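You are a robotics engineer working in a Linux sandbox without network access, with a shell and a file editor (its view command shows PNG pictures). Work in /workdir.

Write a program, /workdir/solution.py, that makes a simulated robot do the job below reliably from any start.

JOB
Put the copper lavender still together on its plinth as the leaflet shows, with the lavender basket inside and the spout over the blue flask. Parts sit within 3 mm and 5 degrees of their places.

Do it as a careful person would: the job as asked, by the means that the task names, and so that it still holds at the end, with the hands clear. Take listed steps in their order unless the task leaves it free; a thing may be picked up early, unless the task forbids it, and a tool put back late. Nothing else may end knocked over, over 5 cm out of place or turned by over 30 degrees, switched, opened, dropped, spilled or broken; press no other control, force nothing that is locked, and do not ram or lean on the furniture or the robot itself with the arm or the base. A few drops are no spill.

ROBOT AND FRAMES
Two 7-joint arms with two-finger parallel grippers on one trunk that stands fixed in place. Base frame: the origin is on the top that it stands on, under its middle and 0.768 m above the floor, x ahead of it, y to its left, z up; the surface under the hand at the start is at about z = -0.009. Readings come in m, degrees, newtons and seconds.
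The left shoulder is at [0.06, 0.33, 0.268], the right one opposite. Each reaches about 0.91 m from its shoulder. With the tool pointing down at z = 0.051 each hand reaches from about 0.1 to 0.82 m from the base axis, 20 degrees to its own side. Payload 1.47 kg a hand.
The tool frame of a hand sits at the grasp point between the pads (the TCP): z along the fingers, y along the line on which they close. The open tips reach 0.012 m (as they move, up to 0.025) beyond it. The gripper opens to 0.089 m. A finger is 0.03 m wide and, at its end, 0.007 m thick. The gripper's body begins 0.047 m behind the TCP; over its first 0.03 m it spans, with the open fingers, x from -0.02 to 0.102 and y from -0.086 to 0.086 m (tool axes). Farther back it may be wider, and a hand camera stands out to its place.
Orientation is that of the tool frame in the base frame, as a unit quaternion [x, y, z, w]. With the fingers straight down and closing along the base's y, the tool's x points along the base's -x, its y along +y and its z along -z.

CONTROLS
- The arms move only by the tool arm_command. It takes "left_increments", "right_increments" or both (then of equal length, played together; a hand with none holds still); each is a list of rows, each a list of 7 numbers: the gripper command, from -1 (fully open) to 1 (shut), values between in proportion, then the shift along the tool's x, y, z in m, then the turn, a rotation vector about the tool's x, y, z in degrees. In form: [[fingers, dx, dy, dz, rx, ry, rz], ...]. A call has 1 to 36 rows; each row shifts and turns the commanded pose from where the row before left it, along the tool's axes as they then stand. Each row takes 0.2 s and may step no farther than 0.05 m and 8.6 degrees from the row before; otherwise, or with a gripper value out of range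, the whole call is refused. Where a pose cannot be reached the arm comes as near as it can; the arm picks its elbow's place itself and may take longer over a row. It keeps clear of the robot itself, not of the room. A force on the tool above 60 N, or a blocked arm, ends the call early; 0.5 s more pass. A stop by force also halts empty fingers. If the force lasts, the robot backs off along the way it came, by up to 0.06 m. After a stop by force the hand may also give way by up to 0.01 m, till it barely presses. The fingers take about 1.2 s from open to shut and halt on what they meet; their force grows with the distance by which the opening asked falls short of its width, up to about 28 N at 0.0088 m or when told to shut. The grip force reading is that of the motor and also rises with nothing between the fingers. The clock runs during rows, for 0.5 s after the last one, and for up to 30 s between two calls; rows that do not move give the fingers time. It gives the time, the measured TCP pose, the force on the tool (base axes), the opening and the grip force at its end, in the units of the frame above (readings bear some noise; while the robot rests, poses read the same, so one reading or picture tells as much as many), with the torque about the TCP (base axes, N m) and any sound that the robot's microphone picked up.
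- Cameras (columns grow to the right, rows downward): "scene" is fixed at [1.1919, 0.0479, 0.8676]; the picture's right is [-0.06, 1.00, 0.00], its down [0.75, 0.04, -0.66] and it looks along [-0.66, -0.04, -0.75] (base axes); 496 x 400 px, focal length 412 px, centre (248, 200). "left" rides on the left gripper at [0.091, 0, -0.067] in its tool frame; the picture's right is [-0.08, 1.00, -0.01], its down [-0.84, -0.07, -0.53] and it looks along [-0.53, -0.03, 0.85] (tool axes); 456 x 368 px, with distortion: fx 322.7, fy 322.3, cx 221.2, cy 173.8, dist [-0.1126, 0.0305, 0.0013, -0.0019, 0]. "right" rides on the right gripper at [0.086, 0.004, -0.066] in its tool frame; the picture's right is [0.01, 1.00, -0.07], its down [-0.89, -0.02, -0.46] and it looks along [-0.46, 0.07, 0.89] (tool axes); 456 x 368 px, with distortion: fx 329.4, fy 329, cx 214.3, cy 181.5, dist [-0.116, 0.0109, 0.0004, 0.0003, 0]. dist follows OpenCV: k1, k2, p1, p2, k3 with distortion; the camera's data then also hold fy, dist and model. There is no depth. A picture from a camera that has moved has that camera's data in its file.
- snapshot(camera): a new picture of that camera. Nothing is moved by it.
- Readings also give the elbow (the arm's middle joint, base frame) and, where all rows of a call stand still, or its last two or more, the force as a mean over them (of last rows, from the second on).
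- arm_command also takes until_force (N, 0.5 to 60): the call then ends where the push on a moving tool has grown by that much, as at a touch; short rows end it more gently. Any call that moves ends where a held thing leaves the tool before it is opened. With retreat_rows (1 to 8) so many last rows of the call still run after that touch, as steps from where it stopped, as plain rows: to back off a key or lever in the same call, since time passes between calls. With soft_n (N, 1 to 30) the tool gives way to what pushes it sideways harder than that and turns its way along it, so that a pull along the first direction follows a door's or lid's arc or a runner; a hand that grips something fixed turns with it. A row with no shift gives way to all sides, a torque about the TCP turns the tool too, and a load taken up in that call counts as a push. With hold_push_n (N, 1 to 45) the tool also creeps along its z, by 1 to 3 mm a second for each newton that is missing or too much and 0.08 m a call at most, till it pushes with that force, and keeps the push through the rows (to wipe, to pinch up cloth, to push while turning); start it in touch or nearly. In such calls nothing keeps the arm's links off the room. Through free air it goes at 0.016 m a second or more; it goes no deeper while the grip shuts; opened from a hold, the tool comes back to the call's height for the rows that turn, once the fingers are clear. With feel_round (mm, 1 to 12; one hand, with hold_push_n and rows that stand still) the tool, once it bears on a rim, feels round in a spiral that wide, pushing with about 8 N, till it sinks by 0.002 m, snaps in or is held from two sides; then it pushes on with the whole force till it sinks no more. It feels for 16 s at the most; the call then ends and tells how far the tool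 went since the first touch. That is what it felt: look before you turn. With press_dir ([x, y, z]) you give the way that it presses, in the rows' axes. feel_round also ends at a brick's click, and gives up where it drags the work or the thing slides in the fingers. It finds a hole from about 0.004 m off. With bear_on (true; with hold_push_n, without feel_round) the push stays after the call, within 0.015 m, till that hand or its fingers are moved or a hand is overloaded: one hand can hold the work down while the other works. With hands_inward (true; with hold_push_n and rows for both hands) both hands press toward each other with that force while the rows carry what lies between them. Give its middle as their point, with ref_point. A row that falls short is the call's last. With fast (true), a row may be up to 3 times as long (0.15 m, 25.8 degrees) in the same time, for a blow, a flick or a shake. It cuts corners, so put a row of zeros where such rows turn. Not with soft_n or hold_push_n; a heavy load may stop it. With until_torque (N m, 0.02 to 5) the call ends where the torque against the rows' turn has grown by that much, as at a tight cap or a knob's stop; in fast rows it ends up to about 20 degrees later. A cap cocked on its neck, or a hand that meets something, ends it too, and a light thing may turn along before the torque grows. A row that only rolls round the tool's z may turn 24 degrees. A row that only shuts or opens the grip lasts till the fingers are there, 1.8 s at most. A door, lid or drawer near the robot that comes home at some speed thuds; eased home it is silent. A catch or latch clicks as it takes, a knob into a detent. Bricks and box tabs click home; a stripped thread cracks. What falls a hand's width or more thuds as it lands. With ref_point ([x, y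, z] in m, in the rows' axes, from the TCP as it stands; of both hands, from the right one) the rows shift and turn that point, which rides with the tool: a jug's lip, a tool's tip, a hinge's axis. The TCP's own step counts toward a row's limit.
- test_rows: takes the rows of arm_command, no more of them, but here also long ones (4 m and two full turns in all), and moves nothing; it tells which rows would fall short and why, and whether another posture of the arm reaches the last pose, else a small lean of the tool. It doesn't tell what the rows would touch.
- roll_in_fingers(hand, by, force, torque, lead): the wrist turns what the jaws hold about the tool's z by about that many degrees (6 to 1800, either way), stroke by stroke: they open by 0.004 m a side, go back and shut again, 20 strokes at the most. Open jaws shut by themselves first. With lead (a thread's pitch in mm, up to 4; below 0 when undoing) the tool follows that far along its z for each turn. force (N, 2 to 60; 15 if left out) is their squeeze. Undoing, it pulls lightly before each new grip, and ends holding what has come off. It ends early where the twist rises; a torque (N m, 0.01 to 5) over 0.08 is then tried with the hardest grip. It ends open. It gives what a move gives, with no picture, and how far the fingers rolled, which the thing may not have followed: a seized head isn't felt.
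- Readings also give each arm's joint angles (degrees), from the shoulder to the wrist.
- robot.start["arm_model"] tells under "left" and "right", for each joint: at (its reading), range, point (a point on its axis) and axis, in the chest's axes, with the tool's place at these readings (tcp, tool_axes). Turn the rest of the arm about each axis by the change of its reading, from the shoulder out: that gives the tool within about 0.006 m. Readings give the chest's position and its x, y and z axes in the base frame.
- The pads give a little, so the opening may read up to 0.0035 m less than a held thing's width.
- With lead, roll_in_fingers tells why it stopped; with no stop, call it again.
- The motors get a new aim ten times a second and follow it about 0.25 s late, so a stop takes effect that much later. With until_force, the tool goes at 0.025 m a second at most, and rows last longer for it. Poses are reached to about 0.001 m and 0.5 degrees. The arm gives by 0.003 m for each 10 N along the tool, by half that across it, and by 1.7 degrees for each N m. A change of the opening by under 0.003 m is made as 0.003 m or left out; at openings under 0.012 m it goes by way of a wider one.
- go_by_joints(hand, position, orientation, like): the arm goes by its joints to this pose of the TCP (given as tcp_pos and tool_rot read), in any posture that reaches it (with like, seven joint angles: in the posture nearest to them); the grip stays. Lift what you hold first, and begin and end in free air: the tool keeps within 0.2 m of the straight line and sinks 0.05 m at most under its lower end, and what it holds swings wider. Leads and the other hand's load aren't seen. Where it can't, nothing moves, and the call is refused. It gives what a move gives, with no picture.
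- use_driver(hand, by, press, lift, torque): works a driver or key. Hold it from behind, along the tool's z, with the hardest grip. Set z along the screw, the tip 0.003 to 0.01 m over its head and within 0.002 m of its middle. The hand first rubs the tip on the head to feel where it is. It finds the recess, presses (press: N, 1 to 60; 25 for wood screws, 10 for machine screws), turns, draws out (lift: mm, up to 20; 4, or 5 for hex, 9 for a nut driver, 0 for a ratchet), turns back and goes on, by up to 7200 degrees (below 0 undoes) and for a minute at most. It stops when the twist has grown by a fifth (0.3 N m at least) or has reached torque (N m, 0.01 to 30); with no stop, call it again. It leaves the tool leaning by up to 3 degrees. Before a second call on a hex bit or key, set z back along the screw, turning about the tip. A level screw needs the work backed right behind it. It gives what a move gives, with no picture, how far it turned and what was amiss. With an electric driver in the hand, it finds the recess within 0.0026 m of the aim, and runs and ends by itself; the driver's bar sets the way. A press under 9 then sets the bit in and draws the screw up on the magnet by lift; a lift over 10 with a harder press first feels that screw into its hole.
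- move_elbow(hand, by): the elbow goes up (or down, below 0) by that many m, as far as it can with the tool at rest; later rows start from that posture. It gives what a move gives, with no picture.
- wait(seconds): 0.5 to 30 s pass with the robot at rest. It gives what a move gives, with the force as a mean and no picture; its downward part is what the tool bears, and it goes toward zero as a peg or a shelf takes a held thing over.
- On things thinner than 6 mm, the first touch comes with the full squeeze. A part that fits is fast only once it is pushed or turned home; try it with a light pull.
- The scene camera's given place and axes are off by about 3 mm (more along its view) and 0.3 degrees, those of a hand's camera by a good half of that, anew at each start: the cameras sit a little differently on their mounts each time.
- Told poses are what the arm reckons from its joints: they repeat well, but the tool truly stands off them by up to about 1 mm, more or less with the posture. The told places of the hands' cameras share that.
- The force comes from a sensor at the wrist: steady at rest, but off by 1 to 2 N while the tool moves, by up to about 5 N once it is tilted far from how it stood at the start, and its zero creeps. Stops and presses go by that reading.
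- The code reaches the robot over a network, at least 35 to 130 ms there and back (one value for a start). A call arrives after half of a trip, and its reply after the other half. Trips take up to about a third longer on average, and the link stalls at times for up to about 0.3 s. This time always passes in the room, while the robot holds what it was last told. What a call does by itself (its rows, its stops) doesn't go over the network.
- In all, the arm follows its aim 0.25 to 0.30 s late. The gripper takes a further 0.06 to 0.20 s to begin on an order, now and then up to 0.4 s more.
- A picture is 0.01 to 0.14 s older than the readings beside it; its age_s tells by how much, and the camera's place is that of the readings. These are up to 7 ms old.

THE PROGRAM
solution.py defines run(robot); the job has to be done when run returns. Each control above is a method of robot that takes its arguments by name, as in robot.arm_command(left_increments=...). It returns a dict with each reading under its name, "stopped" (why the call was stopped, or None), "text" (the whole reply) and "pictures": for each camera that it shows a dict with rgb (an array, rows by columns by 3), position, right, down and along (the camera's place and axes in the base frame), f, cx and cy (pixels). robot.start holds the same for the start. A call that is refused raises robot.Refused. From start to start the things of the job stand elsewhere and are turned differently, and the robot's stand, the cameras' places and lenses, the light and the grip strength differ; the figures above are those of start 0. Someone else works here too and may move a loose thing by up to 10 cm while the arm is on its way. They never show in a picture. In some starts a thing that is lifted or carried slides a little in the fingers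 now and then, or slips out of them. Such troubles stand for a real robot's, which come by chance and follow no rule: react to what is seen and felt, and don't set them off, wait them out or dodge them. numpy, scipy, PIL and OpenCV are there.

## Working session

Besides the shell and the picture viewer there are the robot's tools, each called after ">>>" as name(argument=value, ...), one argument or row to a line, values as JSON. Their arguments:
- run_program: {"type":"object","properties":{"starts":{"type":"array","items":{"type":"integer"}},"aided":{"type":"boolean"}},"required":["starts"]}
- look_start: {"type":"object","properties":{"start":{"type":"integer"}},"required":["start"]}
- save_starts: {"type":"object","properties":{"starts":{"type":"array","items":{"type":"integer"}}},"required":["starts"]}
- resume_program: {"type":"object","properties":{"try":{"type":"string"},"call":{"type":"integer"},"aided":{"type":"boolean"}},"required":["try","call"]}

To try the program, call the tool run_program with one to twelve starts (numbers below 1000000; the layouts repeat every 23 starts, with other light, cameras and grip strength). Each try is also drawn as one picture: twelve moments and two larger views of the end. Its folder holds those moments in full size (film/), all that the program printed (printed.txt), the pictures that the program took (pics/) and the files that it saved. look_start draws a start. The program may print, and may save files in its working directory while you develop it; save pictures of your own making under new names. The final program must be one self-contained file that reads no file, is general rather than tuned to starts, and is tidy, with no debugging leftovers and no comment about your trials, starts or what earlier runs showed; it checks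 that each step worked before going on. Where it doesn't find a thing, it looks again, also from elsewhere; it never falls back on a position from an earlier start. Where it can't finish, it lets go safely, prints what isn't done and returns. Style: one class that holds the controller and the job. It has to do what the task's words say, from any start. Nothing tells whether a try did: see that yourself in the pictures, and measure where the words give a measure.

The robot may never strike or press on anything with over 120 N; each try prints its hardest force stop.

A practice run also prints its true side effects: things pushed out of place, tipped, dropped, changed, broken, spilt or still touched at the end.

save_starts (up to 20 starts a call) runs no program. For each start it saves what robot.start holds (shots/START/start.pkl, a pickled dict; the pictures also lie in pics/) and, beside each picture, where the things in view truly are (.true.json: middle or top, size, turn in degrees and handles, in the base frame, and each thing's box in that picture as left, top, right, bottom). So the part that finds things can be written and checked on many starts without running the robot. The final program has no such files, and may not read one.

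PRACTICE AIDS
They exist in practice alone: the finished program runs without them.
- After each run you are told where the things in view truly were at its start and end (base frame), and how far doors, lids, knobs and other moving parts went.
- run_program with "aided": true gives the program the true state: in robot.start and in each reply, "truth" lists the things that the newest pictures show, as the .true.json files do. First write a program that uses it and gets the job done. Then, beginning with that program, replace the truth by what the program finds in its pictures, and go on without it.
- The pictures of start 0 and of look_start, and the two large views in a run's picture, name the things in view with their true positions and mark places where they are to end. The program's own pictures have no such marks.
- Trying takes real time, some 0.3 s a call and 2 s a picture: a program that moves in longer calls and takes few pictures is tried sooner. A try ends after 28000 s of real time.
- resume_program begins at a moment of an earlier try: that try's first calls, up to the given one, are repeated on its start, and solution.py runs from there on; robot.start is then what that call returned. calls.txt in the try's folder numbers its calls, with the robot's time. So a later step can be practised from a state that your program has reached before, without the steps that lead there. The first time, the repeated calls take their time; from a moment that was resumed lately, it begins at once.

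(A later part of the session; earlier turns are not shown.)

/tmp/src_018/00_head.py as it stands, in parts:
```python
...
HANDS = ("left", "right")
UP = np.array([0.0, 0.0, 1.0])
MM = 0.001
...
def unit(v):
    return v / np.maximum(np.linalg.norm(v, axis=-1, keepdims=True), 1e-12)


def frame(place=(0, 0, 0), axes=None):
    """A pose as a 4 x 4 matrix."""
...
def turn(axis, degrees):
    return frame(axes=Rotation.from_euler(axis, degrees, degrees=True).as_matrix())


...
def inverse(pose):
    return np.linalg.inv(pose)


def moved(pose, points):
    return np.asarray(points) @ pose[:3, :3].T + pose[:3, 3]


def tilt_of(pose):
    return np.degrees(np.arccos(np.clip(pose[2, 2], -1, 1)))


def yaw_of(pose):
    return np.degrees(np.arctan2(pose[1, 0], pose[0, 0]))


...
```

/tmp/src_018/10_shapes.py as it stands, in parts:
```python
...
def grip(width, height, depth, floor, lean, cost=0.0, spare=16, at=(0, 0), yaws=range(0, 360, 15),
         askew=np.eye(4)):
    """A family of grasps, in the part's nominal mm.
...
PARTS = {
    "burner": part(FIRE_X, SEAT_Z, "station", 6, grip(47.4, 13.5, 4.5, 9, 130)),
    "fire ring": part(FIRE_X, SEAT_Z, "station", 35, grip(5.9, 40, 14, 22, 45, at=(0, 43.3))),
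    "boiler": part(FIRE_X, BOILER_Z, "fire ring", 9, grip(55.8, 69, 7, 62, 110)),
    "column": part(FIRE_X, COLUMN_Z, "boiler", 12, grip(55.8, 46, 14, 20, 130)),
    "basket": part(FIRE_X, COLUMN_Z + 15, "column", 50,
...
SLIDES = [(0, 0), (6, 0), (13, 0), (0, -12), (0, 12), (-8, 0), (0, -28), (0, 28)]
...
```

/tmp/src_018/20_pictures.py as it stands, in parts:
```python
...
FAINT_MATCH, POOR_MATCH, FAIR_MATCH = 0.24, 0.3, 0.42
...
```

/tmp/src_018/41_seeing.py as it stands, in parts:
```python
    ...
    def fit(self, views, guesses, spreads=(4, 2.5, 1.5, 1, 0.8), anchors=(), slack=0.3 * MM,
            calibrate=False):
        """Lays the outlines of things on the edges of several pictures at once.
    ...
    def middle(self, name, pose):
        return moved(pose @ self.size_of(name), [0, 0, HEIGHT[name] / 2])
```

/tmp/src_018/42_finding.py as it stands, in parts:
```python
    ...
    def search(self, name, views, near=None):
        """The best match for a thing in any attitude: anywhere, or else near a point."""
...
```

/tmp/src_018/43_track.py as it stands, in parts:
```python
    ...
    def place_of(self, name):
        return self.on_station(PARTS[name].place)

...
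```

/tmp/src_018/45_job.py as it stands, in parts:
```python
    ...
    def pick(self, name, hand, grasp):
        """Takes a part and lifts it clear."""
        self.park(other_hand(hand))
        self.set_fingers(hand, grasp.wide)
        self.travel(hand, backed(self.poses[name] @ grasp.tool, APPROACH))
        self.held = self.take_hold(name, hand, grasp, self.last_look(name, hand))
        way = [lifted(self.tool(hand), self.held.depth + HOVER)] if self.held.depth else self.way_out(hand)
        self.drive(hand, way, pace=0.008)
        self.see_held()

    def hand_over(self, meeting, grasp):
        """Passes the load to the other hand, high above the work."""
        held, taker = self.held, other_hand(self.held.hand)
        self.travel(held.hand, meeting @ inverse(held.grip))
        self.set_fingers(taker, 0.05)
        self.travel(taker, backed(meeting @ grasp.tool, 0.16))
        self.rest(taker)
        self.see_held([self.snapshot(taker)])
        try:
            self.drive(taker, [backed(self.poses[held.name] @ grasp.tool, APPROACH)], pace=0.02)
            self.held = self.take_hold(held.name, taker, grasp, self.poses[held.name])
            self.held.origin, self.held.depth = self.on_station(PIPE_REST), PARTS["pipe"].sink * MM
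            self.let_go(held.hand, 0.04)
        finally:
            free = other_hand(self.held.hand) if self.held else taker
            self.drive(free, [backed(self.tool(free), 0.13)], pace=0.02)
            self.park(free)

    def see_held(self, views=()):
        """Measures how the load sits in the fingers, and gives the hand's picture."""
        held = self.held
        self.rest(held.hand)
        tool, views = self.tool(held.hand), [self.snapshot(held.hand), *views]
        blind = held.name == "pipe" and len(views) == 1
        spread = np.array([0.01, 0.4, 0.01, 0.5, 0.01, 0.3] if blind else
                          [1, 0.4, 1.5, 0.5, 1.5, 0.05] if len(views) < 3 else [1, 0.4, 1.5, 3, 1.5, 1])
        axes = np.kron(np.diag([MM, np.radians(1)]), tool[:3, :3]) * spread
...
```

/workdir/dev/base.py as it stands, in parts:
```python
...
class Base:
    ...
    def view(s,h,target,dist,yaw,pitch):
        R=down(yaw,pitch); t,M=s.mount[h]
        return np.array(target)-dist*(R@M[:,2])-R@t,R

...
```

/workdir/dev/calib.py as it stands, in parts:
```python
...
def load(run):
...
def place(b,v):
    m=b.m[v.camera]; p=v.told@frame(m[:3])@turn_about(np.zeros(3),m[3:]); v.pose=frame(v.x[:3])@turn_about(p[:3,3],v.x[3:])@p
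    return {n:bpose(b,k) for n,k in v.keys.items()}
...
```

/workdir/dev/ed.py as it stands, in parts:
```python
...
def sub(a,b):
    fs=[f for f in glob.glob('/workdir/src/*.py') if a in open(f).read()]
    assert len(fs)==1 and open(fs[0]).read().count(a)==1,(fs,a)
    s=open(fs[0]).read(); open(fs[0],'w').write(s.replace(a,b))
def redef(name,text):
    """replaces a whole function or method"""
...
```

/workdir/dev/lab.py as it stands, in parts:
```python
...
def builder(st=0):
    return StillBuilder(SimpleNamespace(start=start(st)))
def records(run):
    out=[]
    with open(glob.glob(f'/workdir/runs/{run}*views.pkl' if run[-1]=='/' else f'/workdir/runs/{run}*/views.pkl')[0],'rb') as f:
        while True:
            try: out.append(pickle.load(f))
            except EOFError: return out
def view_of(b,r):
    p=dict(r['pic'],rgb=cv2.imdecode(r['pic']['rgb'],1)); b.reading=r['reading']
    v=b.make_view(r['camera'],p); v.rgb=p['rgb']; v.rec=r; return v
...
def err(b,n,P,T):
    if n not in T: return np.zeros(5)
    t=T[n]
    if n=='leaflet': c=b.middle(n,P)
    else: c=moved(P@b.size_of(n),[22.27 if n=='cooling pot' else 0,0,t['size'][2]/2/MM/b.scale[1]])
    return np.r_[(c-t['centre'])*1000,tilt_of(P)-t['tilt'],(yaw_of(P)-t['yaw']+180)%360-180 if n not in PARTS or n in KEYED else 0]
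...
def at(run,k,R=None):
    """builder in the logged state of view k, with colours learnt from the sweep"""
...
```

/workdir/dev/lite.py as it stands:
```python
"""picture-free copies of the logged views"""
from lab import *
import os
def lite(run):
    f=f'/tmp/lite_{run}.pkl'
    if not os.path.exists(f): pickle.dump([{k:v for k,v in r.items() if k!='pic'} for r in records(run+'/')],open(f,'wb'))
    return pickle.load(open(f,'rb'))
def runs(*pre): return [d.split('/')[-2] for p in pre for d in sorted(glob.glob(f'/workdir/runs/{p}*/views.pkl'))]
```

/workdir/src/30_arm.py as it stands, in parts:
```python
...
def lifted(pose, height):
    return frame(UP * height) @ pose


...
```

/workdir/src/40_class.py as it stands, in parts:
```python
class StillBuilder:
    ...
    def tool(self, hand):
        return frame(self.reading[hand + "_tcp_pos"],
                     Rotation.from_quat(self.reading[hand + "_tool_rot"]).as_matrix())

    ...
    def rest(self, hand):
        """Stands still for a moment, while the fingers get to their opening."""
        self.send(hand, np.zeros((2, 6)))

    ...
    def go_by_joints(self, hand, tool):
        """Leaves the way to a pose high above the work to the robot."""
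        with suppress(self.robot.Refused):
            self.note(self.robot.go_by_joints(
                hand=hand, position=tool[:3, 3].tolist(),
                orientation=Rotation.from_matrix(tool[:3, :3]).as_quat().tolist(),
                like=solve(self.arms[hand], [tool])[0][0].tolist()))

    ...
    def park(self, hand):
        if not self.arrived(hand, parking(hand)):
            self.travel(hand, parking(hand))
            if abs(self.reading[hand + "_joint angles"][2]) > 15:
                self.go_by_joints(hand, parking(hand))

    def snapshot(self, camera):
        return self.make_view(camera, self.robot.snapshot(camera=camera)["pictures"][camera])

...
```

View /workdir/v/a.png

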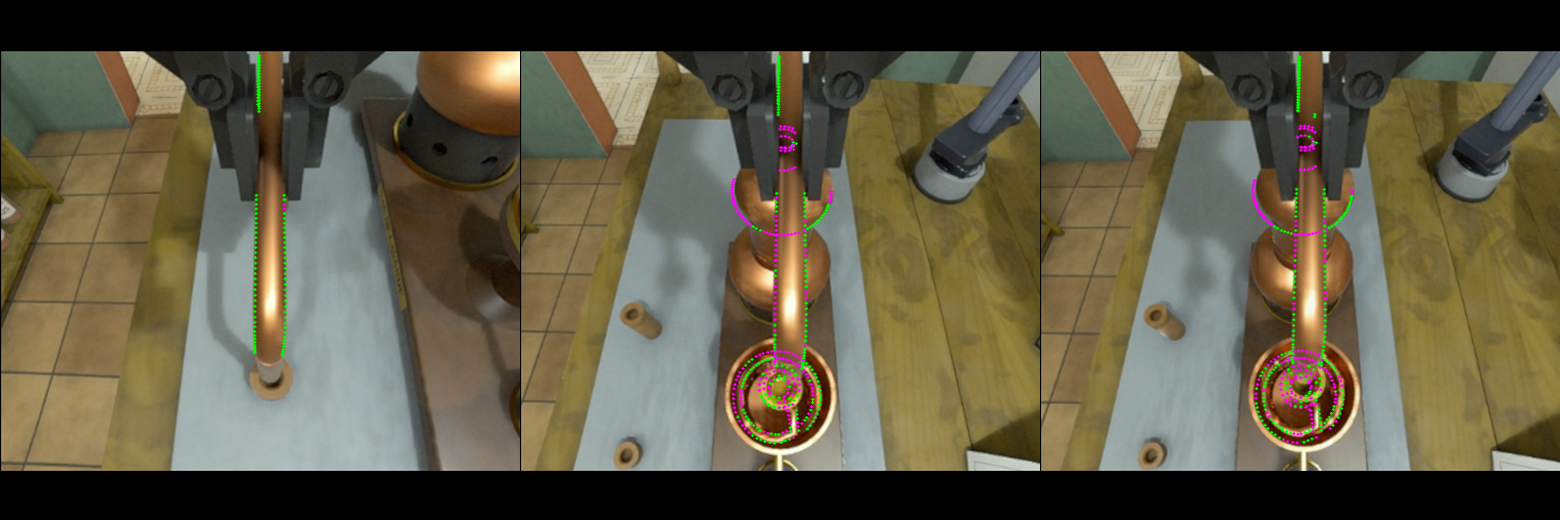

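```bash
cd /workdir/dev && export OMP_NUM_THREADS=1 && grep -c "right_arm" ../src/40_class.py && cat > t12.py <<'E'
from lite import *
import re
def poses_of(run):
    for l in open(f'/workdir/runs/{run}/replies.txt'):
        m=re.search(r'time: ([\d.]+)',l)
        if m: yield l.split(' stopped')[0],float(m.group(1)),{h:(frame(eval(re.search(h+r'_tcp_pos: (\[.*?\])',l).group(1)),Rotation.from_quat(eval(re.search(h+r'_tool_rot: (\[.*?\])',l).group(1))).as_matrix()),float(re.search(h+r'_gripper_width: ([\d.]+)',l).group(1)),np.array(eval(re.search(h+r'_contact_force: (\[.*?\])',l).group(1)))) for h in HANDS}
if __name__=='__main__':
  D=[]
  for run in runs('013','014','017','018'):
    R=lite(run)
    if len(R[-1]['placed'])<10 or 'station' not in R[-1]['truth']: continue
    st=R[-1]['poses']['station']; k=R[-1]['scale'][0]; S=inverse(st@frame([PARTS['pipe'].place[0]*k*MM,0,0]))
    i=max(i for i,r in enumerate(R) if r['held']); h=R[i]['held']['hand']
    if R[i]['held']['name']!='pipe' or not R[i]['held'].get('squarely',1): continue
    C=[c for c in poses_of(run) if 'put:pipe' in c[0] and c[1]>R[i]['reading']['time']]
    T=[c[2][h] for c in C if 'lower' in c[0]][-1]; T0=[c[2][h] for c,d in zip(C,C[1:]) if 'lower' in d[0]][0]
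    nominal=S@T[0]@R[i]['held']['taken']; seen=S@R[i+1]['poses']['pipe']; top=S@T0[0]@R[i]['held']['taken']
    true=moved(S,R[-1]['truth']['pipe']['centre'])[:2]*1000; ins=S@R[-1]['poses']['pipe']
    dc=[moved(S,R[-1]['truth'][n]['centre'])[:2]*1000 for n in('dome','coil')]
    m=lambda P:moved(P,[0,0,.05])[:2]*1000
    D.append(np.r_[true,true-m(nominal),true-m(seen),true-m(ins),m(nominal)-m(top)])
    print(run[:3],run[9:].rjust(2),h[0],'true',true.round(1),'nom',m(nominal).round(1),'top',m(top).round(1),'seen',m(seen).round(1),'ins',m(ins).round(1),'yaw nom %.1f ins %.1f dc %.1f'%(yaw_of(nominal),yaw_of(ins),np.degrees(np.arctan2(*(dc[1]-dc[0])[::-1]))),'tilt %.1f'%tilt_of(nominal),(T[2]-T0[2]).round(1))
  print(np.mean(D,0),np.std(D,0),sep='\n')
E
python3 t12.py
```

```text
2
013 13 r true [-0.6 -2.3] nom [-0.8 -3. ] top [-1.5 -2.5] seen [ 0.3 -1.3] ins [-1.  -2.1] yaw nom 1.3 ins 1.2 dc 0.6 tilt 2.0 [-0.3 -0.2  0.7]
013 17 r true [-0.1 -0.8] nom [-0.4 -0.8] top [ 0.6 -1.2] seen [0.  0.2] ins [ 0.1 -0.5] yaw nom 1.2 ins 0.5 dc 0.3 tilt 1.2 [-1.1  0.   1.5]
013  2 r true [-0.1 -2.4] nom [ 0.7 -2.6] top [ 0.3 -1.8] seen [-0.1 -1.1] ins [-0.8 -1.9] yaw nom 0.6 ins -0.1 dc -0.2 tilt 2.7 [-0.3  0.1  0.4]
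013 21 r true [-0.6  1.5] nom [-1.4  0.4] top [-1.8 -0.1] seen [0.2 0.2] ins [-1.1  0.7] yaw nom -1.3 ins -0.6 dc -0.4 tilt 0.4 [ 0.4 -0.4  1.3]
013  3 r true [-0.1 -1.6] nom [ 0.7 -2.1] top [-0.2 -1.1] seen [ 1.8 -1.6] ins [-0.5 -1.8] yaw nom 0.5 ins 0.4 dc 0.0 tilt 1.4 [-0.4 -0.2  1.4]
013  5 r true [-0.2 -1.7] nom [ 0.3 -0.6] top [ 0.2 -1. ] seen [0.2 0.3] ins [-0.6 -2. ] yaw nom 1.3 ins 0.9 dc 0.8 tilt 2.6 [-0.3 -0.4  1.5]
014 24 r true [ 0.4 -1.9] nom [-0.6 -1.7] top [-1.  -2.5] seen [ 0.7 -0. ] ins [ 0.4 -2.4] yaw nom 0.3 ins 0.2 dc 0.6 tilt 1.6 [ 0.2 -0.2  0.7]
014 27 r true [0.5 0.5] nom [ 0.2 -0.3] top [0.1 0.7] seen [ 0.3 -1.4] ins [ 0.1 -0.3] yaw nom -0.3 ins 0.3 dc 0.0 tilt 1.4 [0.3 0.1 0.5]
014 39 r true [-0.2  1.6] nom [0. 2.] top [0.2 3.5] seen [ 0.2 -0.3] ins [-0.6  1.9] yaw nom 0.2 ins 1.0 dc 0.7 tilt 3.1 [ 0.4 -0.3  0.7]
014 54 r true [ 0.4 -0.8] nom [1.4 0.9] top [1.4 0.3] seen [0.4 1. ] ins [ 0.9 -0.1] yaw nom -0.2 ins -0.3 dc -1.0 tilt 0.5 [-0.3 -0.3  1.4]
014 57 r true [-0.9 -0.5] nom [-0.1  1.4] top [-1.3  0.7] seen [-0.  -0.1] ins [-0.2  1.2] yaw nom -0.1 ins 0.3 dc 0.9 tilt 3.5 [-0.2 -0.2  0.8]
014  6 r true [ 1.  -1.3] nom [ 1.3 -2.2] top [ 0.4 -2.4] seen [ 1.2 -0.3] ins [ 0.1 -1.6] yaw nom 0.5 ins -0.2 dc -0.8 tilt 2.0 [0.  0.1 1. ]
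014 60 r true [0.9 1.4] nom [1.1 1.6] top [0.3 0.9] seen [0.1 0. ] ins [0.2 1.5] yaw nom -0.1 ins 0.1 dc 0.1 tilt 1.3 [-0.4 -0.2  1.3]
017 22 r true [0.2 1.9] nom [-0.7  2.7] top [-0.4  2.8] seen [-1.7  0.3] ins [-0.4  2.2] yaw nom -0.9 ins -0.0 dc 0.1 tilt 4.4 [ 0.1 -0.5  1.2]
017 26 r true [ 0.2 -0.8] nom [-0.5 -0.6] top [-0.3  0.1] seen [0.1 0.4] ins [ 0.2 -0.3] yaw nom -0.2 ins -0.3 dc -0.8 tilt 0.2 [ 0.2 -0.2  1.1]
017 33 r true [1.1 0.9] nom [ 0.  -0.2] top [0.1 0.2] seen [-0.2 -1.6] ins [0.2 1.1] yaw nom 0.1 ins 1.1 dc 1.2 tilt 2.8 [-0.1 -0.3  0.8]
017 35 l true [-1.3  0.7] nom [-0.7  2.1] top [-0.6  3. ] seen [-0.7  0.2] ins [-1.   1.3] yaw nom 0.7 ins 1.0 dc 1.1 tilt 2.1 [0.1 0.  0.9]
017 38 r true [0.2 0.2] nom [0.1 0.1] top [-0.7  0.8] seen [ 0.7 -0.2] ins [0.5 0.2] yaw nom 0.7 ins 1.1 dc 0.7 tilt 0.5 [0.6 0.1 1.2]
017 42 r true [-0.4 -0.1] nom [-1.2 -0. ] top [-2.3 -1.1] seen [0.3 0.9] ins [-1.1 -0.2] yaw nom 1.0 ins 0.6 dc 0.4 tilt 1.1 [ 0.3 -0.3  0.5]
017  9 r true [-0.9  1.1] nom [-0.7  1.4] top [0.1 1.3] seen [-0.6  0.7] ins [-0.7  1.6] yaw nom -0.6 ins 0.2 dc -0.1 tilt 1.1 [-0.1  0.3  0.9]
018 46 r true [-0.4 -2. ] nom [-1.2 -2.3] top [ 0.  -2.5] seen [-0.4 -1.6] ins [-1.  -1.3] yaw nom -0.1 ins -0.4 dc 0.0 tilt 0.5 [0.3 0.7 1.1]
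018 47 r true [-2.8 -0.5] nom [-2.1  1.8] top [-1.4  1.9] seen [ 2.7 -0.3] ins [-2.4  0.4] yaw nom -1.9 ins -0.5 dc -0.8 tilt 4.9 [-0.4  0.3  1.2]
018 48 r true [-1.4  2.2] nom [-1.   2.3] top [-1.3  2.5] seen [-0.4 -0.5] ins [-1.2  2. ] yaw nom -1.5 ins 0.0 dc -0.5 tilt 5.2 [ 0.1 -0.2  1.1]
018 50 r true [ 0.2 -2.7] nom [-1.5 -4.4] top [-1.4 -2.9] seen [ 0.9 -2.5] ins [-0.7 -2. ] yaw nom 0.8 ins -0.4 dc 0.0 tilt 3.1 [0.1 0.2 0.8]
018 51 r true [ 0.  -1.4] nom [ 0.3 -1.5] top [-0.9 -1.3] seen [-0.2 -0.2] ins [-0.7 -0.8] yaw nom 0.6 ins 0.4 dc 0.2 tilt 1.5 [-0.6  0.1  1.5]
018 52 r true [ 0.4 -2.2] nom [ 0.6 -1.2] top [ 1.  -0.8] seen [ 0.3 -0.5] ins [ 0.2 -2.2] yaw nom 1.3 ins 0.8 dc 0.8 tilt 0.3 [0.2 0.  0.5]
018 59 r true [0.5 0. ] nom [ 0.3 -1.8] top [ 0.3 -3.9] seen [-0.2 -0.5] ins [-0.4 -0.3] yaw nom 0.9 ins -0.2 dc -0.5 tilt 2.2 [-0.9  0.7  1.1]
018 62 r true [-1.6 -2.3] nom [ 0.  -2.4] top [ 0.8 -2.5] seen [-0.1 -1. ] ins [-1.4 -1.8] yaw nom 0.5 ins 0.5 dc 0.3 tilt 0.7 [-0.3  0.   1.5]
018 63 r true [-1.8 -0.6] nom [-1.3 -1.8] top [-1.  -1.8] seen [-1.4 -0.4] ins [-2.  -0.6] yaw nom 1.1 ins -0.2 dc -0.1 tilt 1.4 [-0.2  0.3  1.6]
018 64 r true [ 1.8 -0.9] nom [ 1.1 -0.5] top [ 1.3 -0.7] seen [-1.1 -0.9] ins [ 1.5 -0.3] yaw nom -0.7 ins -0.9 dc -0.4 tilt 0.6 [-0.1  0.3  0.8]
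018 67 r true [-0.6 -0.1] nom [ 0.2 -0.3] top [-0.1 -0.5] seen [-0.5 -0.7] ins [-1.  -0.5] yaw nom -1.3 ins -0.2 dc -0.4 tilt 1.0 [0.2 0.  1.5]
018 83 r true [-1.8 -0.2] nom [-0.8 -3.2] top [-1.7 -1.7] seen [ 1.2 -1.6] ins [-2.2 -0.3] yaw nom 1.5 ins 0.7 dc 0.9 tilt 2.9 [0.6 0.7 1.1]
[-0.25 -0.47 -0.04  0.05 -0.37 -0.02  0.26 -0.18  0.13 -0.11]
[0.96 1.36 0.75 1.1  1.38 1.31 0.44 0.5  0.64 0.78]
```

```bash
cd /workdir; cp solution.py /tmp/solution_018.py; cat > solution.py <<'E'
import numpy as np
from scipy.spatial.transform import Rotation
def run(robot):
    np.set_printoptions(precision=1,suppress=True,linewidth=200)
    out=open('moves.txt','w')
    for hand,pos in (('right',[0.40,0.05,0.40]),):
        r=robot.go_by_joints(hand='left',position=[0.32,0.52,0.42],orientation=[0,1,0,0])
        r=robot.go_by_joints(hand=hand,position=pos,orientation=[0,1,0,0],like=[48,10,0,110,0,90,-130])
        def go(tag,rows,**k):
            r=robot.arm_command(**{hand+'_increments':[[-1,x/1000,y/1000,z/1000,0,0,0] for x,y,z in rows]},**k)
            a=(Rotation.from_quat(r[hand+'_tool_rot'])*Rotation.from_quat([0,1,0,0]).inv()).as_rotvec(degrees=True)
            print(tag,*(np.sum(rows,0)*[-1,1,-1]),*(np.array(r[hand+'_tcp_pos'])-pos)*1000,*a,*r[hand+'_joint angles'],file=out,flush=True)
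        for _ in range(6): go('zero',[(0,0,0)])
        for _ in range(10): go('x.2',[(0.2,0,0)])
        for _ in range(10): go('x-.2',[(-0.2,0,0)])
        for _ in range(8): go('y.5',[(0,0.5,0)])
        for _ in range(8): go('y-.5',[(0,-0.5,0)])
        for _ in range(4):
            go('down',[(0,0,3)]*6,until_force=5); go('zero',[(0,0,0)]*2); go('up',[(0,0,-9)]*2); go('zero',[(0,0,0)]*2)
        for _ in range(4):
            go('down+',[(0,0,3)]*6+[(0,0,0)]*3); go('up+',[(0,0,-9)]*2+[(0,0,0)]*3)
E
```

```text
(no output)
```

>>> run_program(
  starts=[0],
  aided=true,
)

```text
start 0: the program ran to its end; ended at 71 s after 68 calls; force stops 0; side effects: none; picture: runs/019_start0/film.png
truly, at the start (base frame, m): spirit burner middle [0.707, -0.016, 0.021], turned -152.0 degrees; iron fire ring middle [0.197, -0.057, 0.028], turned -131.0 degrees; copper boiler middle [0.719, 0.331, 0.043], turned -45.0 degrees; copper column middle [0.381, -0.341, 0.036], turned -176.0 degrees; lavender basket middle [0.612, 0.275, 0.037], turned -4.0 degrees; onion dome middle [0.336, -0.128, 0.043], turned -48.0 degrees; blue essence flask middle [0.63, -0.135, 0.021], turned 126.0 degrees; cooling pot middle [0.264, -0.287, 0.04], turned -44.0 degrees; cooling coil middle [0.681, 0.225, 0.062], turned -110.0 degrees; swan neck pipe middle [0.606, -0.04, 0.059], turned 47.0 degrees; leaflet middle [0.431, 0.451, 0.124], turned 27.0 degrees; still plinth middle [0.472, 0.046, 0.049], turned 47.0 degrees; still parts board middle [0.508, 0.013, 0.032], turned 47.0 degrees
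truly, at the end (base frame, m): spirit burner middle [0.707, -0.016, 0.021], turned -152.0 degrees; iron fire ring middle [0.197, -0.057, 0.028], turned -131.0 degrees; copper boiler middle [0.719, 0.331, 0.043], turned -45.0 degrees; copper column middle [0.381, -0.341, 0.036], turned -176.0 degrees; lavender basket middle [0.612, 0.275, 0.037], turned -4.0 degrees; onion dome middle [0.336, -0.128, 0.043], turned -48.0 degrees; blue essence flask middle [0.63, -0.135, 0.021], turned 126.0 degrees; cooling pot middle [0.264, -0.287, 0.04], turned -44.0 degrees; cooling coil middle [0.681, 0.225, 0.062], turned -110.0 degrees; swan neck pipe middle [0.606, -0.04, 0.059], turned 47.0 degrees; leaflet middle [0.431, 0.451, 0.124], turned 27.0 degrees; still plinth middle [0.472, 0.046, 0.049], turned 47.0 degrees; still parts board middle [0.508, 0.013, 0.032], turned 47.0 degrees
```

```bash
cd /workdir && python3 dev/build.py; python3 - <<'E'
import numpy as np
np.set_printoptions(precision=1,suppress=True,linewidth=200)
L=[l.split() for l in open('/workdir/runs/019_start0/moves.txt')]
c=np.zeros(3)
for l in L:
    v=np.array(l[1:],float); c+=v[:3]
    print(l[0].ljust(6),c,'err',v[3:6]-c,v[6:9])
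E
```

```text
2083 lines
zero   [0. 0. 0.] err [-0.2  0.   0.3] [0.  0.  0.1]
zero   [0. 0. 0.] err [-0.2  0.   0.3] [0.  0.  0.1]
zero   [0. 0. 0.] err [-0.2  0.   0.3] [0.  0.  0.1]
zero   [0. 0. 0.] err [-0.2  0.   0.3] [0.  0.  0.1]
zero   [0. 0. 0.] err [-0.2  0.   0.3] [0.  0.  0.1]
zero   [0. 0. 0.] err [-0.2  0.   0.3] [0.  0.  0.1]
x.2    [-0.2  0.   0. ] err [-0.   0.   0.3] [0.  0.  0.1]
x.2    [-0.4  0.   0. ] err [0.2 0.  0.3] [0.  0.  0.1]
x.2    [-0.6  0.   0. ] err [0.4 0.  0.3] [0.  0.  0.1]
x.2    [-0.8  0.   0. ] err [0.6 0.  0.3] [0.  0.  0.1]
x.2    [-1.  0.  0.] err [-0.3 -0.1  0.5] [0.  0.  0.1]
x.2    [-1.2  0.   0. ] err [-0.  -0.1  0.5] [0.  0.  0.1]
x.2    [-1.4  0.   0. ] err [ 0.3 -0.1  0.5] [0.  0.  0.1]
x.2    [-1.6  0.   0. ] err [ 0.4 -0.1  0.5] [0.  0.  0.1]
x.2    [-1.8  0.   0. ] err [-0.2  0.   0.4] [0.  0.  0.1]
x.2    [-2.  0.  0.] err [0.1 0.  0.3] [0.  0.  0.1]
x-.2   [-1.8  0.   0. ] err [-0.1  0.   0.3] [0.  0.  0.1]
x-.2   [-1.6  0.   0. ] err [-0.3  0.   0.3] [0.  0.  0.1]
x-.2   [-1.4  0.   0. ] err [ 0.3 -0.3  0.3] [0.  0.  0.1]
x-.2   [-1.2  0.   0. ] err [-0.  -0.3  0.3] [0.  0.  0.1]
x-.2   [-1.  0.  0.] err [-0.2 -0.2  0.3] [0.  0.  0.1]
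x-.2   [-0.8  0.   0. ] err [-0.4 -0.3  0.3] [0.  0.  0.1]
x-.2   [-0.6  0.   0. ] err [-0.6 -0.3  0.3] [0.  0.  0.1]
x-.2   [-0.4  0.   0. ] err [ 0.4 -0.1  0.2] [0.  0.  0.1]
x-.2   [-0.2  0.   0. ] err [ 0.1 -0.1  0.3] [0.  0.  0.1]
x-.2   [-0.  0.  0.] err [-0.1 -0.1  0.3] [0.  0.  0.1]
y.5    [-0.   0.5  0. ] err [-0.1 -0.6  0.3] [0.  0.  0.1]
y.5    [-0.  1.  0.] err [-0.2  0.1  0.2] [0.  0.  0.1]
y.5    [-0.   1.5  0. ] err [-0.2 -0.5  0.2] [0.  0.  0.1]
y.5    [-0.  2.  0.] err [-0.1  0.1  0.5] [0.  0.  0.1]
y.5    [-0.   2.5  0. ] err [ 0.  -0.5  0.5] [0.  0.  0.1]
y.5    [-0.  3.  0.] err [-0.2  0.2  0.1] [0.  0.  0.1]
y.5    [-0.   3.5  0. ] err [-0.2 -0.4  0.2] [0.  0.  0.1]
y.5    [-0.  4.  0.] err [-0.3 -0.   0.2] [0.  0.  0.1]
y-.5   [-0.   3.5  0. ] err [-0.2  0.4  0.2] [0.  0.  0.1]
y-.5   [-0.  3.  0.] err [-0.2 -0.2 -0.1] [0.  0.  0.1]
y-.5   [-0.   2.5  0. ] err [-0.2  0.4 -0.1] [0.  0.  0.1]
y-.5   [-0.  2.  0.] err [-0.1 -0.2  0.2] [0.  0.  0.1]
y-.5   [-0.   1.5  0. ] err [-0.2  0.4  0.1] [0.  0.  0.1]
y-.5   [-0.  1.  0.] err [0.  0.1 0.1] [0.  0.  0.1]
y-.5   [-0.   0.5  0. ] err [0.  0.7 0.1] [0.  0.  0.1]
y-.5   [-0.  0.  0.] err [ 0.1 -0.1  0.2] [0.  0.  0.1]
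down   [ -0.   0. -18.] err [-0.3  0.  -0. ] [0.  0.  0.1]
zero   [ -0.   0. -18.] err [-0.3  0.   0.1] [0.  0.  0.1]
up     [-0.  0.  0.] err [-0.5  0.1 -0.3] [0.  0.  0.1]
zero   [-0.  0.  0.] err [-0.6  0.  -0.2] [0.  0.  0.1]
down   [ -0.   0. -18.] err [-0.4 -0.1  0.2] [0.  0.  0.1]
zero   [ -0.   0. -18.] err [-0.5 -0.2  0.3] [0.  0.  0.1]
up     [-0.  0.  0.] err [-0.2  0.1 -0.7] [0.  0.  0.1]
zero   [-0.  0.  0.] err [-0.3 -0.1 -0.3] [0.  0.  0.1]
down   [ -0.   0. -18.] err [-0.4 -0.2  0.2] [0.  0.  0.1]
zero   [ -0.   0. -18.] err [-0.4 -0.2  0.2] [0.  0.  0.1]
up     [-0.  0.  0.] err [-0.3 -0.4  0. ] [0.  0.  0.1]
zero   [-0.  0.  0.] err [-0.3 -0.5  0.3] [0.  0.  0.1]
down   [ -0.   0. -18.] err [-0.4 -0.3 -0.1] [0.  0.  0.1]
zero   [ -0.   0. -18.] err [-0.4 -0.3 -0. ] [0.  0.  0.1]
up     [-0.  0.  0.] err [-0.2 -0.5  0.1] [0.1 0.  0.1]
zero   [-0.  0.  0.] err [-0.3 -0.6  0. ] [0.  0.  0.1]
down+  [ -0.   0. -18.] err [-0.2 -0.5 -0. ] [0.  0.  0.1]
up+    [-0.  0.  0.] err [-0.3 -0.6 -0.6] [0.  0.  0.1]
down+  [ -0.   0. -18.] err [-0.4  0.4 -0.1] [0.  0.  0.1]
up+    [-0.  0.  0.] err [-0.4  0.3 -0.4] [0.  0.  0.1]
down+  [ -0.   0. -18.] err [0.2 0.2 0.2] [0.  0.  0.1]
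up+    [-0.  0.  0.] err [-0.1  0.4  0.2] [0.  0.  0.1]
down+  [ -0.   0. -18.] err [-0.2  0.3 -0. ] [0.  0.  0.1]
up+    [-0.  0.  0.] err [-0.3  0.3  0. ] [0.  0.  0.1]
```

```bash
cd /workdir/dev && export OMP_NUM_THREADS=1 && cat > t13.py <<'E'
from t12 import *
out=[]
for run in runs('017','018')[int(sys.argv[1])::2]:
    R=records(run+'/'); C=list(poses_of(run)); b,_=at(run,14,R)
    if len(R[-1]['placed'])<10: continue
    for i,r in enumerate(R[:-3]):
        if not r['held'] or R[i+1]['held'] or R[i+1]['tag']!='inspect:'+r['held']['name']: continue
        n,h=r['held']['name'],r['held']['hand']
        if n not in R[i+1]['more']['seated'] or r['camera']!=h: continue
        j=next(j for j in range(i+1,len(R)) if R[j]['tag']!='inspect:'+n)
        if n not in R[j]['poses']: continue
        T=[c[2][h][0] for c in C if 'lower' in c[0] and r['reading']['time']<c[1]<R[i+1]['reading']['time']][-1]
        b.poses,b.scale,b.mount_fix,b.placed=dict(r['poses']),r['scale'],r['fix'],r['placed']
        v=view_of(b,r); grip=inverse(T)@R[i+1]['poses'][n]; b.poses[n]=b.tool(h)@grip; sl=[]
        for anchors,slack in ((["station",*b.placed],0.4),(["station"],0.4),(["station",*b.placed],0.1)):
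            b.fit([v],{},(2.5,1.5,1,0.7),anchors=anchors,slack=slack*MM); sl.append(v.slack*1000)
        z=0 if n!='pipe' else 0.085
        m=lambda P:moved(P,[0,0,z])*1000
        P=R[j]['poses'][n]; true=m(P)-err(b,n,P,R[j-1]['truth'])[:3]
        out.append(dict(run=run,n=n,h=h,T=T,nom=m(T@r['held']['taken']),seen=m(T@grip),ins=m(P),true=true,sl=sl,place=m(b.place_of(n)),sq=r['held']['squarely']))
pickle.dump(out,open(f'/tmp/puts{sys.argv[1]}.pkl','wb'))
E
python3 t13.py 0 & python3 t13.py 1; wait; cat > t14.py <<'E'
from lab import *
O=pickle.load(open('/tmp/puts0.pkl','rb'))+pickle.load(open('/tmp/puts1.pkl','rb'))
def loc(o,v):
    y=unit(o['T'][:3,1]*[1,1,0]); return np.array([v@np.cross(y,-UP),v@y])
rms=lambda v:np.sqrt(np.mean(np.square(v),0))
for n in [*PARTS,None]:
    S=[o for o in O if (o['n']==n or n is None) and np.linalg.norm((o['seen']-o['nom'])[:2])<4 and o['sq']]
    A=np.array([[loc(o,o['true']-o['nom']),loc(o,o['seen']-o['nom']),*[loc(o,s) for s in o['sl']],loc(o,o['true']-o['place'])] for o in S])
    print(str(n).ljust(11),len(S),'final',rms(A[:,5]),'nom',rms(A[:,0]),'seen',rms(A[:,0]-A[:,1]),'+slack',rms(A[:,0]-A[:,1]-A[:,2]),'mean',(A[:,0]-A[:,1]-A[:,2]).mean(0),end=' coef ')
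    for a in (0,1):
        c,res=np.linalg.lstsq(A[:,1:3,a],A[:,0,a],rcond=None)[:2]; print(c,np.sqrt(res/len(S)),end=' ')
    print()
for k in (2,3,4):
    for a in (0,1):
        c,res=np.linalg.lstsq(A[:,[1,k],a],A[:,0,a],rcond=None)[:2]; print(k,c,np.sqrt(res/len(S)),end=' ')
    print()
E
python3 t14.py
```

```text
burner      18 final [0.89 0.65] nom [0.96 0.65] seen [0.66 0.78] +slack [0.92 0.66] mean [0.49 0.03] coef [0.75 0.06] [0.62] [0.31 0.7 ] [0.57] 
fire ring   17 final [0.9  0.91] nom [0.66 0.56] seen [0.67 0.57] +slack [0.84 0.78] mean [0.23 0.2 ] coef [ 0.46 -0.09] [0.56] [ 0.4  -0.21] [0.45] 
boiler      16 final [0.77 0.66] nom [1.21 0.68] seen [1.01 0.61] +slack [0.76 0.59] mean [-0.44  0.21] coef [1.51 1.59] [0.68] [0.73 0.42] [0.54] 
column      21 final [1.13 0.73] nom [1.34 0.5 ] seen [1.07 0.6 ] +slack [1.05 0.65] mean [0.1  0.22] coef [0.74 0.52] [0.95] [ 0.26 -0.03] [0.48] 
basket      20 final [0.93 0.7 ] nom [0.89 0.99] seen [0.65 0.88] +slack [0.63 0.96] mean [-0.03  0.14] coef [1.08 0.52] [0.58] [0.89 0.17] [0.87] 
dome        20 final [0.87 0.54] nom [1.12 0.51] seen [0.89 0.63] +slack [0.81 0.43] mean [-0.16  0.09] coef [1.08 0.76] [0.79] [0.66 0.8 ] [0.4] 
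flask       20 final [0.65 0.65] nom [1.1 0.5] seen [0.76 0.74] +slack [0.86 0.67] mean [-0.35  0.09] coef [ 1.06 -0.08] [0.75] [0.02 0.57] [0.43] 
cooling pot 23 final [0.98 1.23] nom [1.21 1.22] seen [1.19 1.01] +slack [1.08 1.16] mean [-0.66  0.5 ] coef [0.86 0.86] [1.07] [1.51 0.51] [0.97] 
coil        19 final [1.22 0.98] nom [1.59 0.92] seen [1.19 0.82] +slack [1.14 0.88] mean [-0.39 -0.16] coef [0.91 0.73] [1.13] [0.77 0.27] [0.77] 
pipe        18 final [1.04 1.6 ] nom [0.76 1.37] seen [1.28 1.49] +slack [1.08 1.57] mean [0.13 0.07] coef [0.02 0.06] [0.76] [-0.27  0.2 ] [1.36] 
None        192 final [0.95 0.92] nom [1.12 0.85] seen [0.97 0.86] +slack [0.94 0.89] mean [-0.12  0.15] coef [0.76 0.55] [0.89] [0.56 0.18] [0.8] 
2 [0.76 0.55] [0.89] 2 [0.56 0.18] [0.8] 
3 [0.75 0.59] [0.89] 3 [0.57 0.21] [0.8] 
4 [0.75 0.85] [0.88] 4 [0.56 0.26] [0.8] 
```

```bash
cd /workdir/dev && export OMP_NUM_THREADS=1 && grep -n "SLIDES\|NUDGES" -A2 ../src/10_shapes.py | head; grep -n "settle_at" ../src/*.py *.py; grep -c "edge_on" ../src/45_job.py; python3 - <<'E'
from ed import *
redef('see_held','''    def see_held(self, side_views=()):
        """Measures how the load sits in the fingers, and gives the hand's picture.

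        A pipe that this picture shows edge on is measured from the side views alone.
        """
        held = self.held
        self.rest(held.hand)
        tool, own_view = self.tool(held.hand), self.snapshot(held.hand)
        views, play = [own_view, *side_views], (1, 0.4, 1.5, 0.5, 1.5, 0.05)
        if held.name == "pipe" and abs(held.grip[1, 1]) > 0.9:
            views = side_views
            play = (1, 0.1, 1.5, 3, 1.5, 0.6) if len(views) > 1 else (1, 0.01, 1.5, 0.01, 1.5, 0.01)
        best = self.match_held(views, play) if views else None
        held.seen = bool(best) and best.quality > POOR_MATCH
        if held.seen:
            held.grip = inverse(tool) @ best.pose
        self.poses[held.name] = tool @ held.grip
        return own_view

    def match_held(self, views, play):
        """The best match for the load, which has that play (mm, degrees) along and about the tool's axes."""
        held, tool, best = self.held, self.tool(self.held.hand), None
        axes = np.kron(np.diag([MM, np.radians(1)]), tool[:3, :3]) * play
        axes[:3, 3:] = np.cross(axes[3:, 3:].T, self.middle(held.name, tool @ held.grip) - tool[:3, 3]).T
        for slide, pitch in SLIDES:
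            guess = tool @ frame(-slide * MM * tool[2, :3]) @ turn("y", pitch) @ held.grip
            match = self.match(held.name, views, guess, axes @ axes.T, slack=1e-5)
            if not best or match.quality > best.quality + 0.05:
                best = match
            if best.quality > FAIR_MATCH + 0.1:
                break
        sag = (tool @ held.taken - best.pose)[2, 3]
        if -6 * MM < sag < 1.5 * MM and views[-1].camera == held.hand:
            axes[2] *= 0.01
            best = self.match(held.name, views, lifted(best.pose, sag), axes @ axes.T, slack=1e-5)
        return best
''')
sub('''        self.park(free)
        return views

''','''        self.park(free)
        return [self.anchored(view) for view in views]

    def anchored(self, view):
        """The view with its camera shifted to where it shows the still as it is known to stand."""
        self.fit([view], {}, (6, 4, 2.5, 1.5, 1, 0.7), anchors=["station", *self.placed], slack=0.5 * MM)
        view.told = frame(view.slack) @ view.told
        return view

''')
E
cat > t15.py <<'E'
from t12 import *
out=[]
for run in runs('014','017','018'):
    R=records(run+'/'); C=list(poses_of(run))
    if len(R[-1]['placed'])<10: continue
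    b,_=at(run,14,R)
    I=[i for i,r in enumerate(R) if r['held'] and r['held']['name']=='pipe' and r['tag']=='see_held:pipe' and R[i-1]['tag'].startswith('side')]
    for i in I:
        r=R[i]; h=r['held']['hand']; V=[R[j] for j in (i-2,i-1) if R[j]['tag'].startswith('side')]
        o=dict(run=run,i=i,r={k:v for k,v in r.items() if k!='pic'},V=V,casts=b.casts,old=R[i+1]['held'] and R[i+1]['held']['grip'])
        if not R[i+1]['held']:
            o['T']=[c[2][h][0] for c in C if 'lower' in c[0] and r['reading']['time']<c[1]<R[i+1]['reading']['time']][-1]
            j=next(j for j in range(i+1,len(R)) if R[j]['tag']!='inspect:pipe'); o['ins']=R[j]['poses']['pipe']
        out.append(o)
pickle.dump(out,open('/tmp/sides.pkl','wb'))
E
python3 t15.py; cat > t16.py <<'E'
from lab import *
b=builder(0); D=[];F=[]
for o in pickle.load(open('/tmp/sides.pkl','rb')):
    r=o['r']; b.poses,b.scale,b.mount_fix,b.placed,b.casts=dict(r['poses']),r['scale'],r['fix'],r['placed'],o['casts']
    b.held=SimpleNamespace(**r['held']); b.held.grip=b.held.taken
    V=[view_of(b,x) for x in o['V']]; b.reading=r['reading']; h=b.held.hand; T=b.tool(h); b.poses['pipe']=T@b.held.grip
    V=[b.anchored(v) for v in V]; sl=[v.slack*1000 for v in V]
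    b.rest=lambda h:0; b.snapshot=lambda h:0
    b.see_held(V); S=b.poses['station'][:3,:3]
    e=err(b,'pipe',b.poses['pipe'],r['truth']); e0=err(b,'pipe',T@b.held.taken,r['truth']); d=inverse(b.held.taken)@b.held.grip
    s=''
    if 'T' in o and len(V)==1:
        m=lambda P:moved(P,[0,0,.03])@S*1000; F.append([(m(o['ins'])-m(o['T']@g))[0] for g in(b.held.taken,b.held.grip)]); s=np.round(F[-1],1)
    if len(V)==1: D.append(np.r_[e0[:3]@S,e[:3]@S])
    print(o['run'][:3],o['run'][9:],o['i'],len(V),int(b.held.seen),'slack',(sl[0]@S).round(1),'nom',(e0[:3]@S).round(1),'new',(e[:3]@S).round(1),'tilt %.1f %.1f /%d'%(tilt_of(T@b.held.taken),tilt_of(b.poses['pipe']),r['truth']['pipe']['tilt']),Rotation.from_matrix(d[:3,:3]).as_rotvec(degrees=True).round(1),s)
print(np.mean(D,0),np.std(D,0),np.mean(F,0),np.std(F,0))
E
python3 t16.py | sed 's/  */ /g'
```

```text
384:SLIDES = [(0, 0), (6, 0), (13, 0), (0, -12), (0, 12), (-8, 0), (0, -28), (0, 28)]
385-
386-# Where a part that will not go down into its seat is tried next, in mm from the aim.
387:NUDGES = [(0, 0), (0, 0), (2, 0), (-2, 0), (0, 2), (0, -2), (3, 3), (-3, -3), (3, -3), (-3, 3)]
388-
389-
../src/40_class.py:83:    def settle_at(self, hand, tool):
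../src/45_job.py:38:        self.settle_at(hand, tool)
../src/45_job.py:133:            self.settle_at(hand, lifted(tool, sink + 5 * MM))
e7.py:99:        self.settle_at(hand, tool)
0Traceback (most recent call last):
  File "/workdir/dev/t15.py", line 13, in <module>
    j=next(j for j in range(i+1,len(R)) if R[j]['tag']!='inspect:pipe'); o['ins']=R[j]['poses']['pipe']
                                                                                  ~~~~~~~~~~~~~^^^^^^^^
KeyError: 'pipe'
Traceback (most recent call last):
  File "/workdir/dev/t16.py", line 3, in <module>
    for o in pickle.load(open('/tmp/sides.pkl','rb')):
                         ~~~~^^^^^^^^^^^^^^^^^^^^^^^
FileNotFoundError: [Errno 2] No such file or directory: '/tmp/sides.pkl'
```

```bash
cd /workdir/dev && export OMP_NUM_THREADS=1 && sed -i "s/if not R\[i+1\]\['held'\]:/if R[i+1]['tag']=='inspect:pipe':/" t15.py && python3 t15.py && python3 t16.py | sed 's/  */ /g'
```

```text
Traceback (most recent call last):
  File "/workdir/dev/t15.py", line 13, in <module>
    j=next(j for j in range(i+1,len(R)) if R[j]['tag']!='inspect:pipe'); o['ins']=R[j]['poses']['pipe']
                                                                                  ~~~~~~~~~~~~~^^^^^^^^
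KeyError: 'pipe'
```

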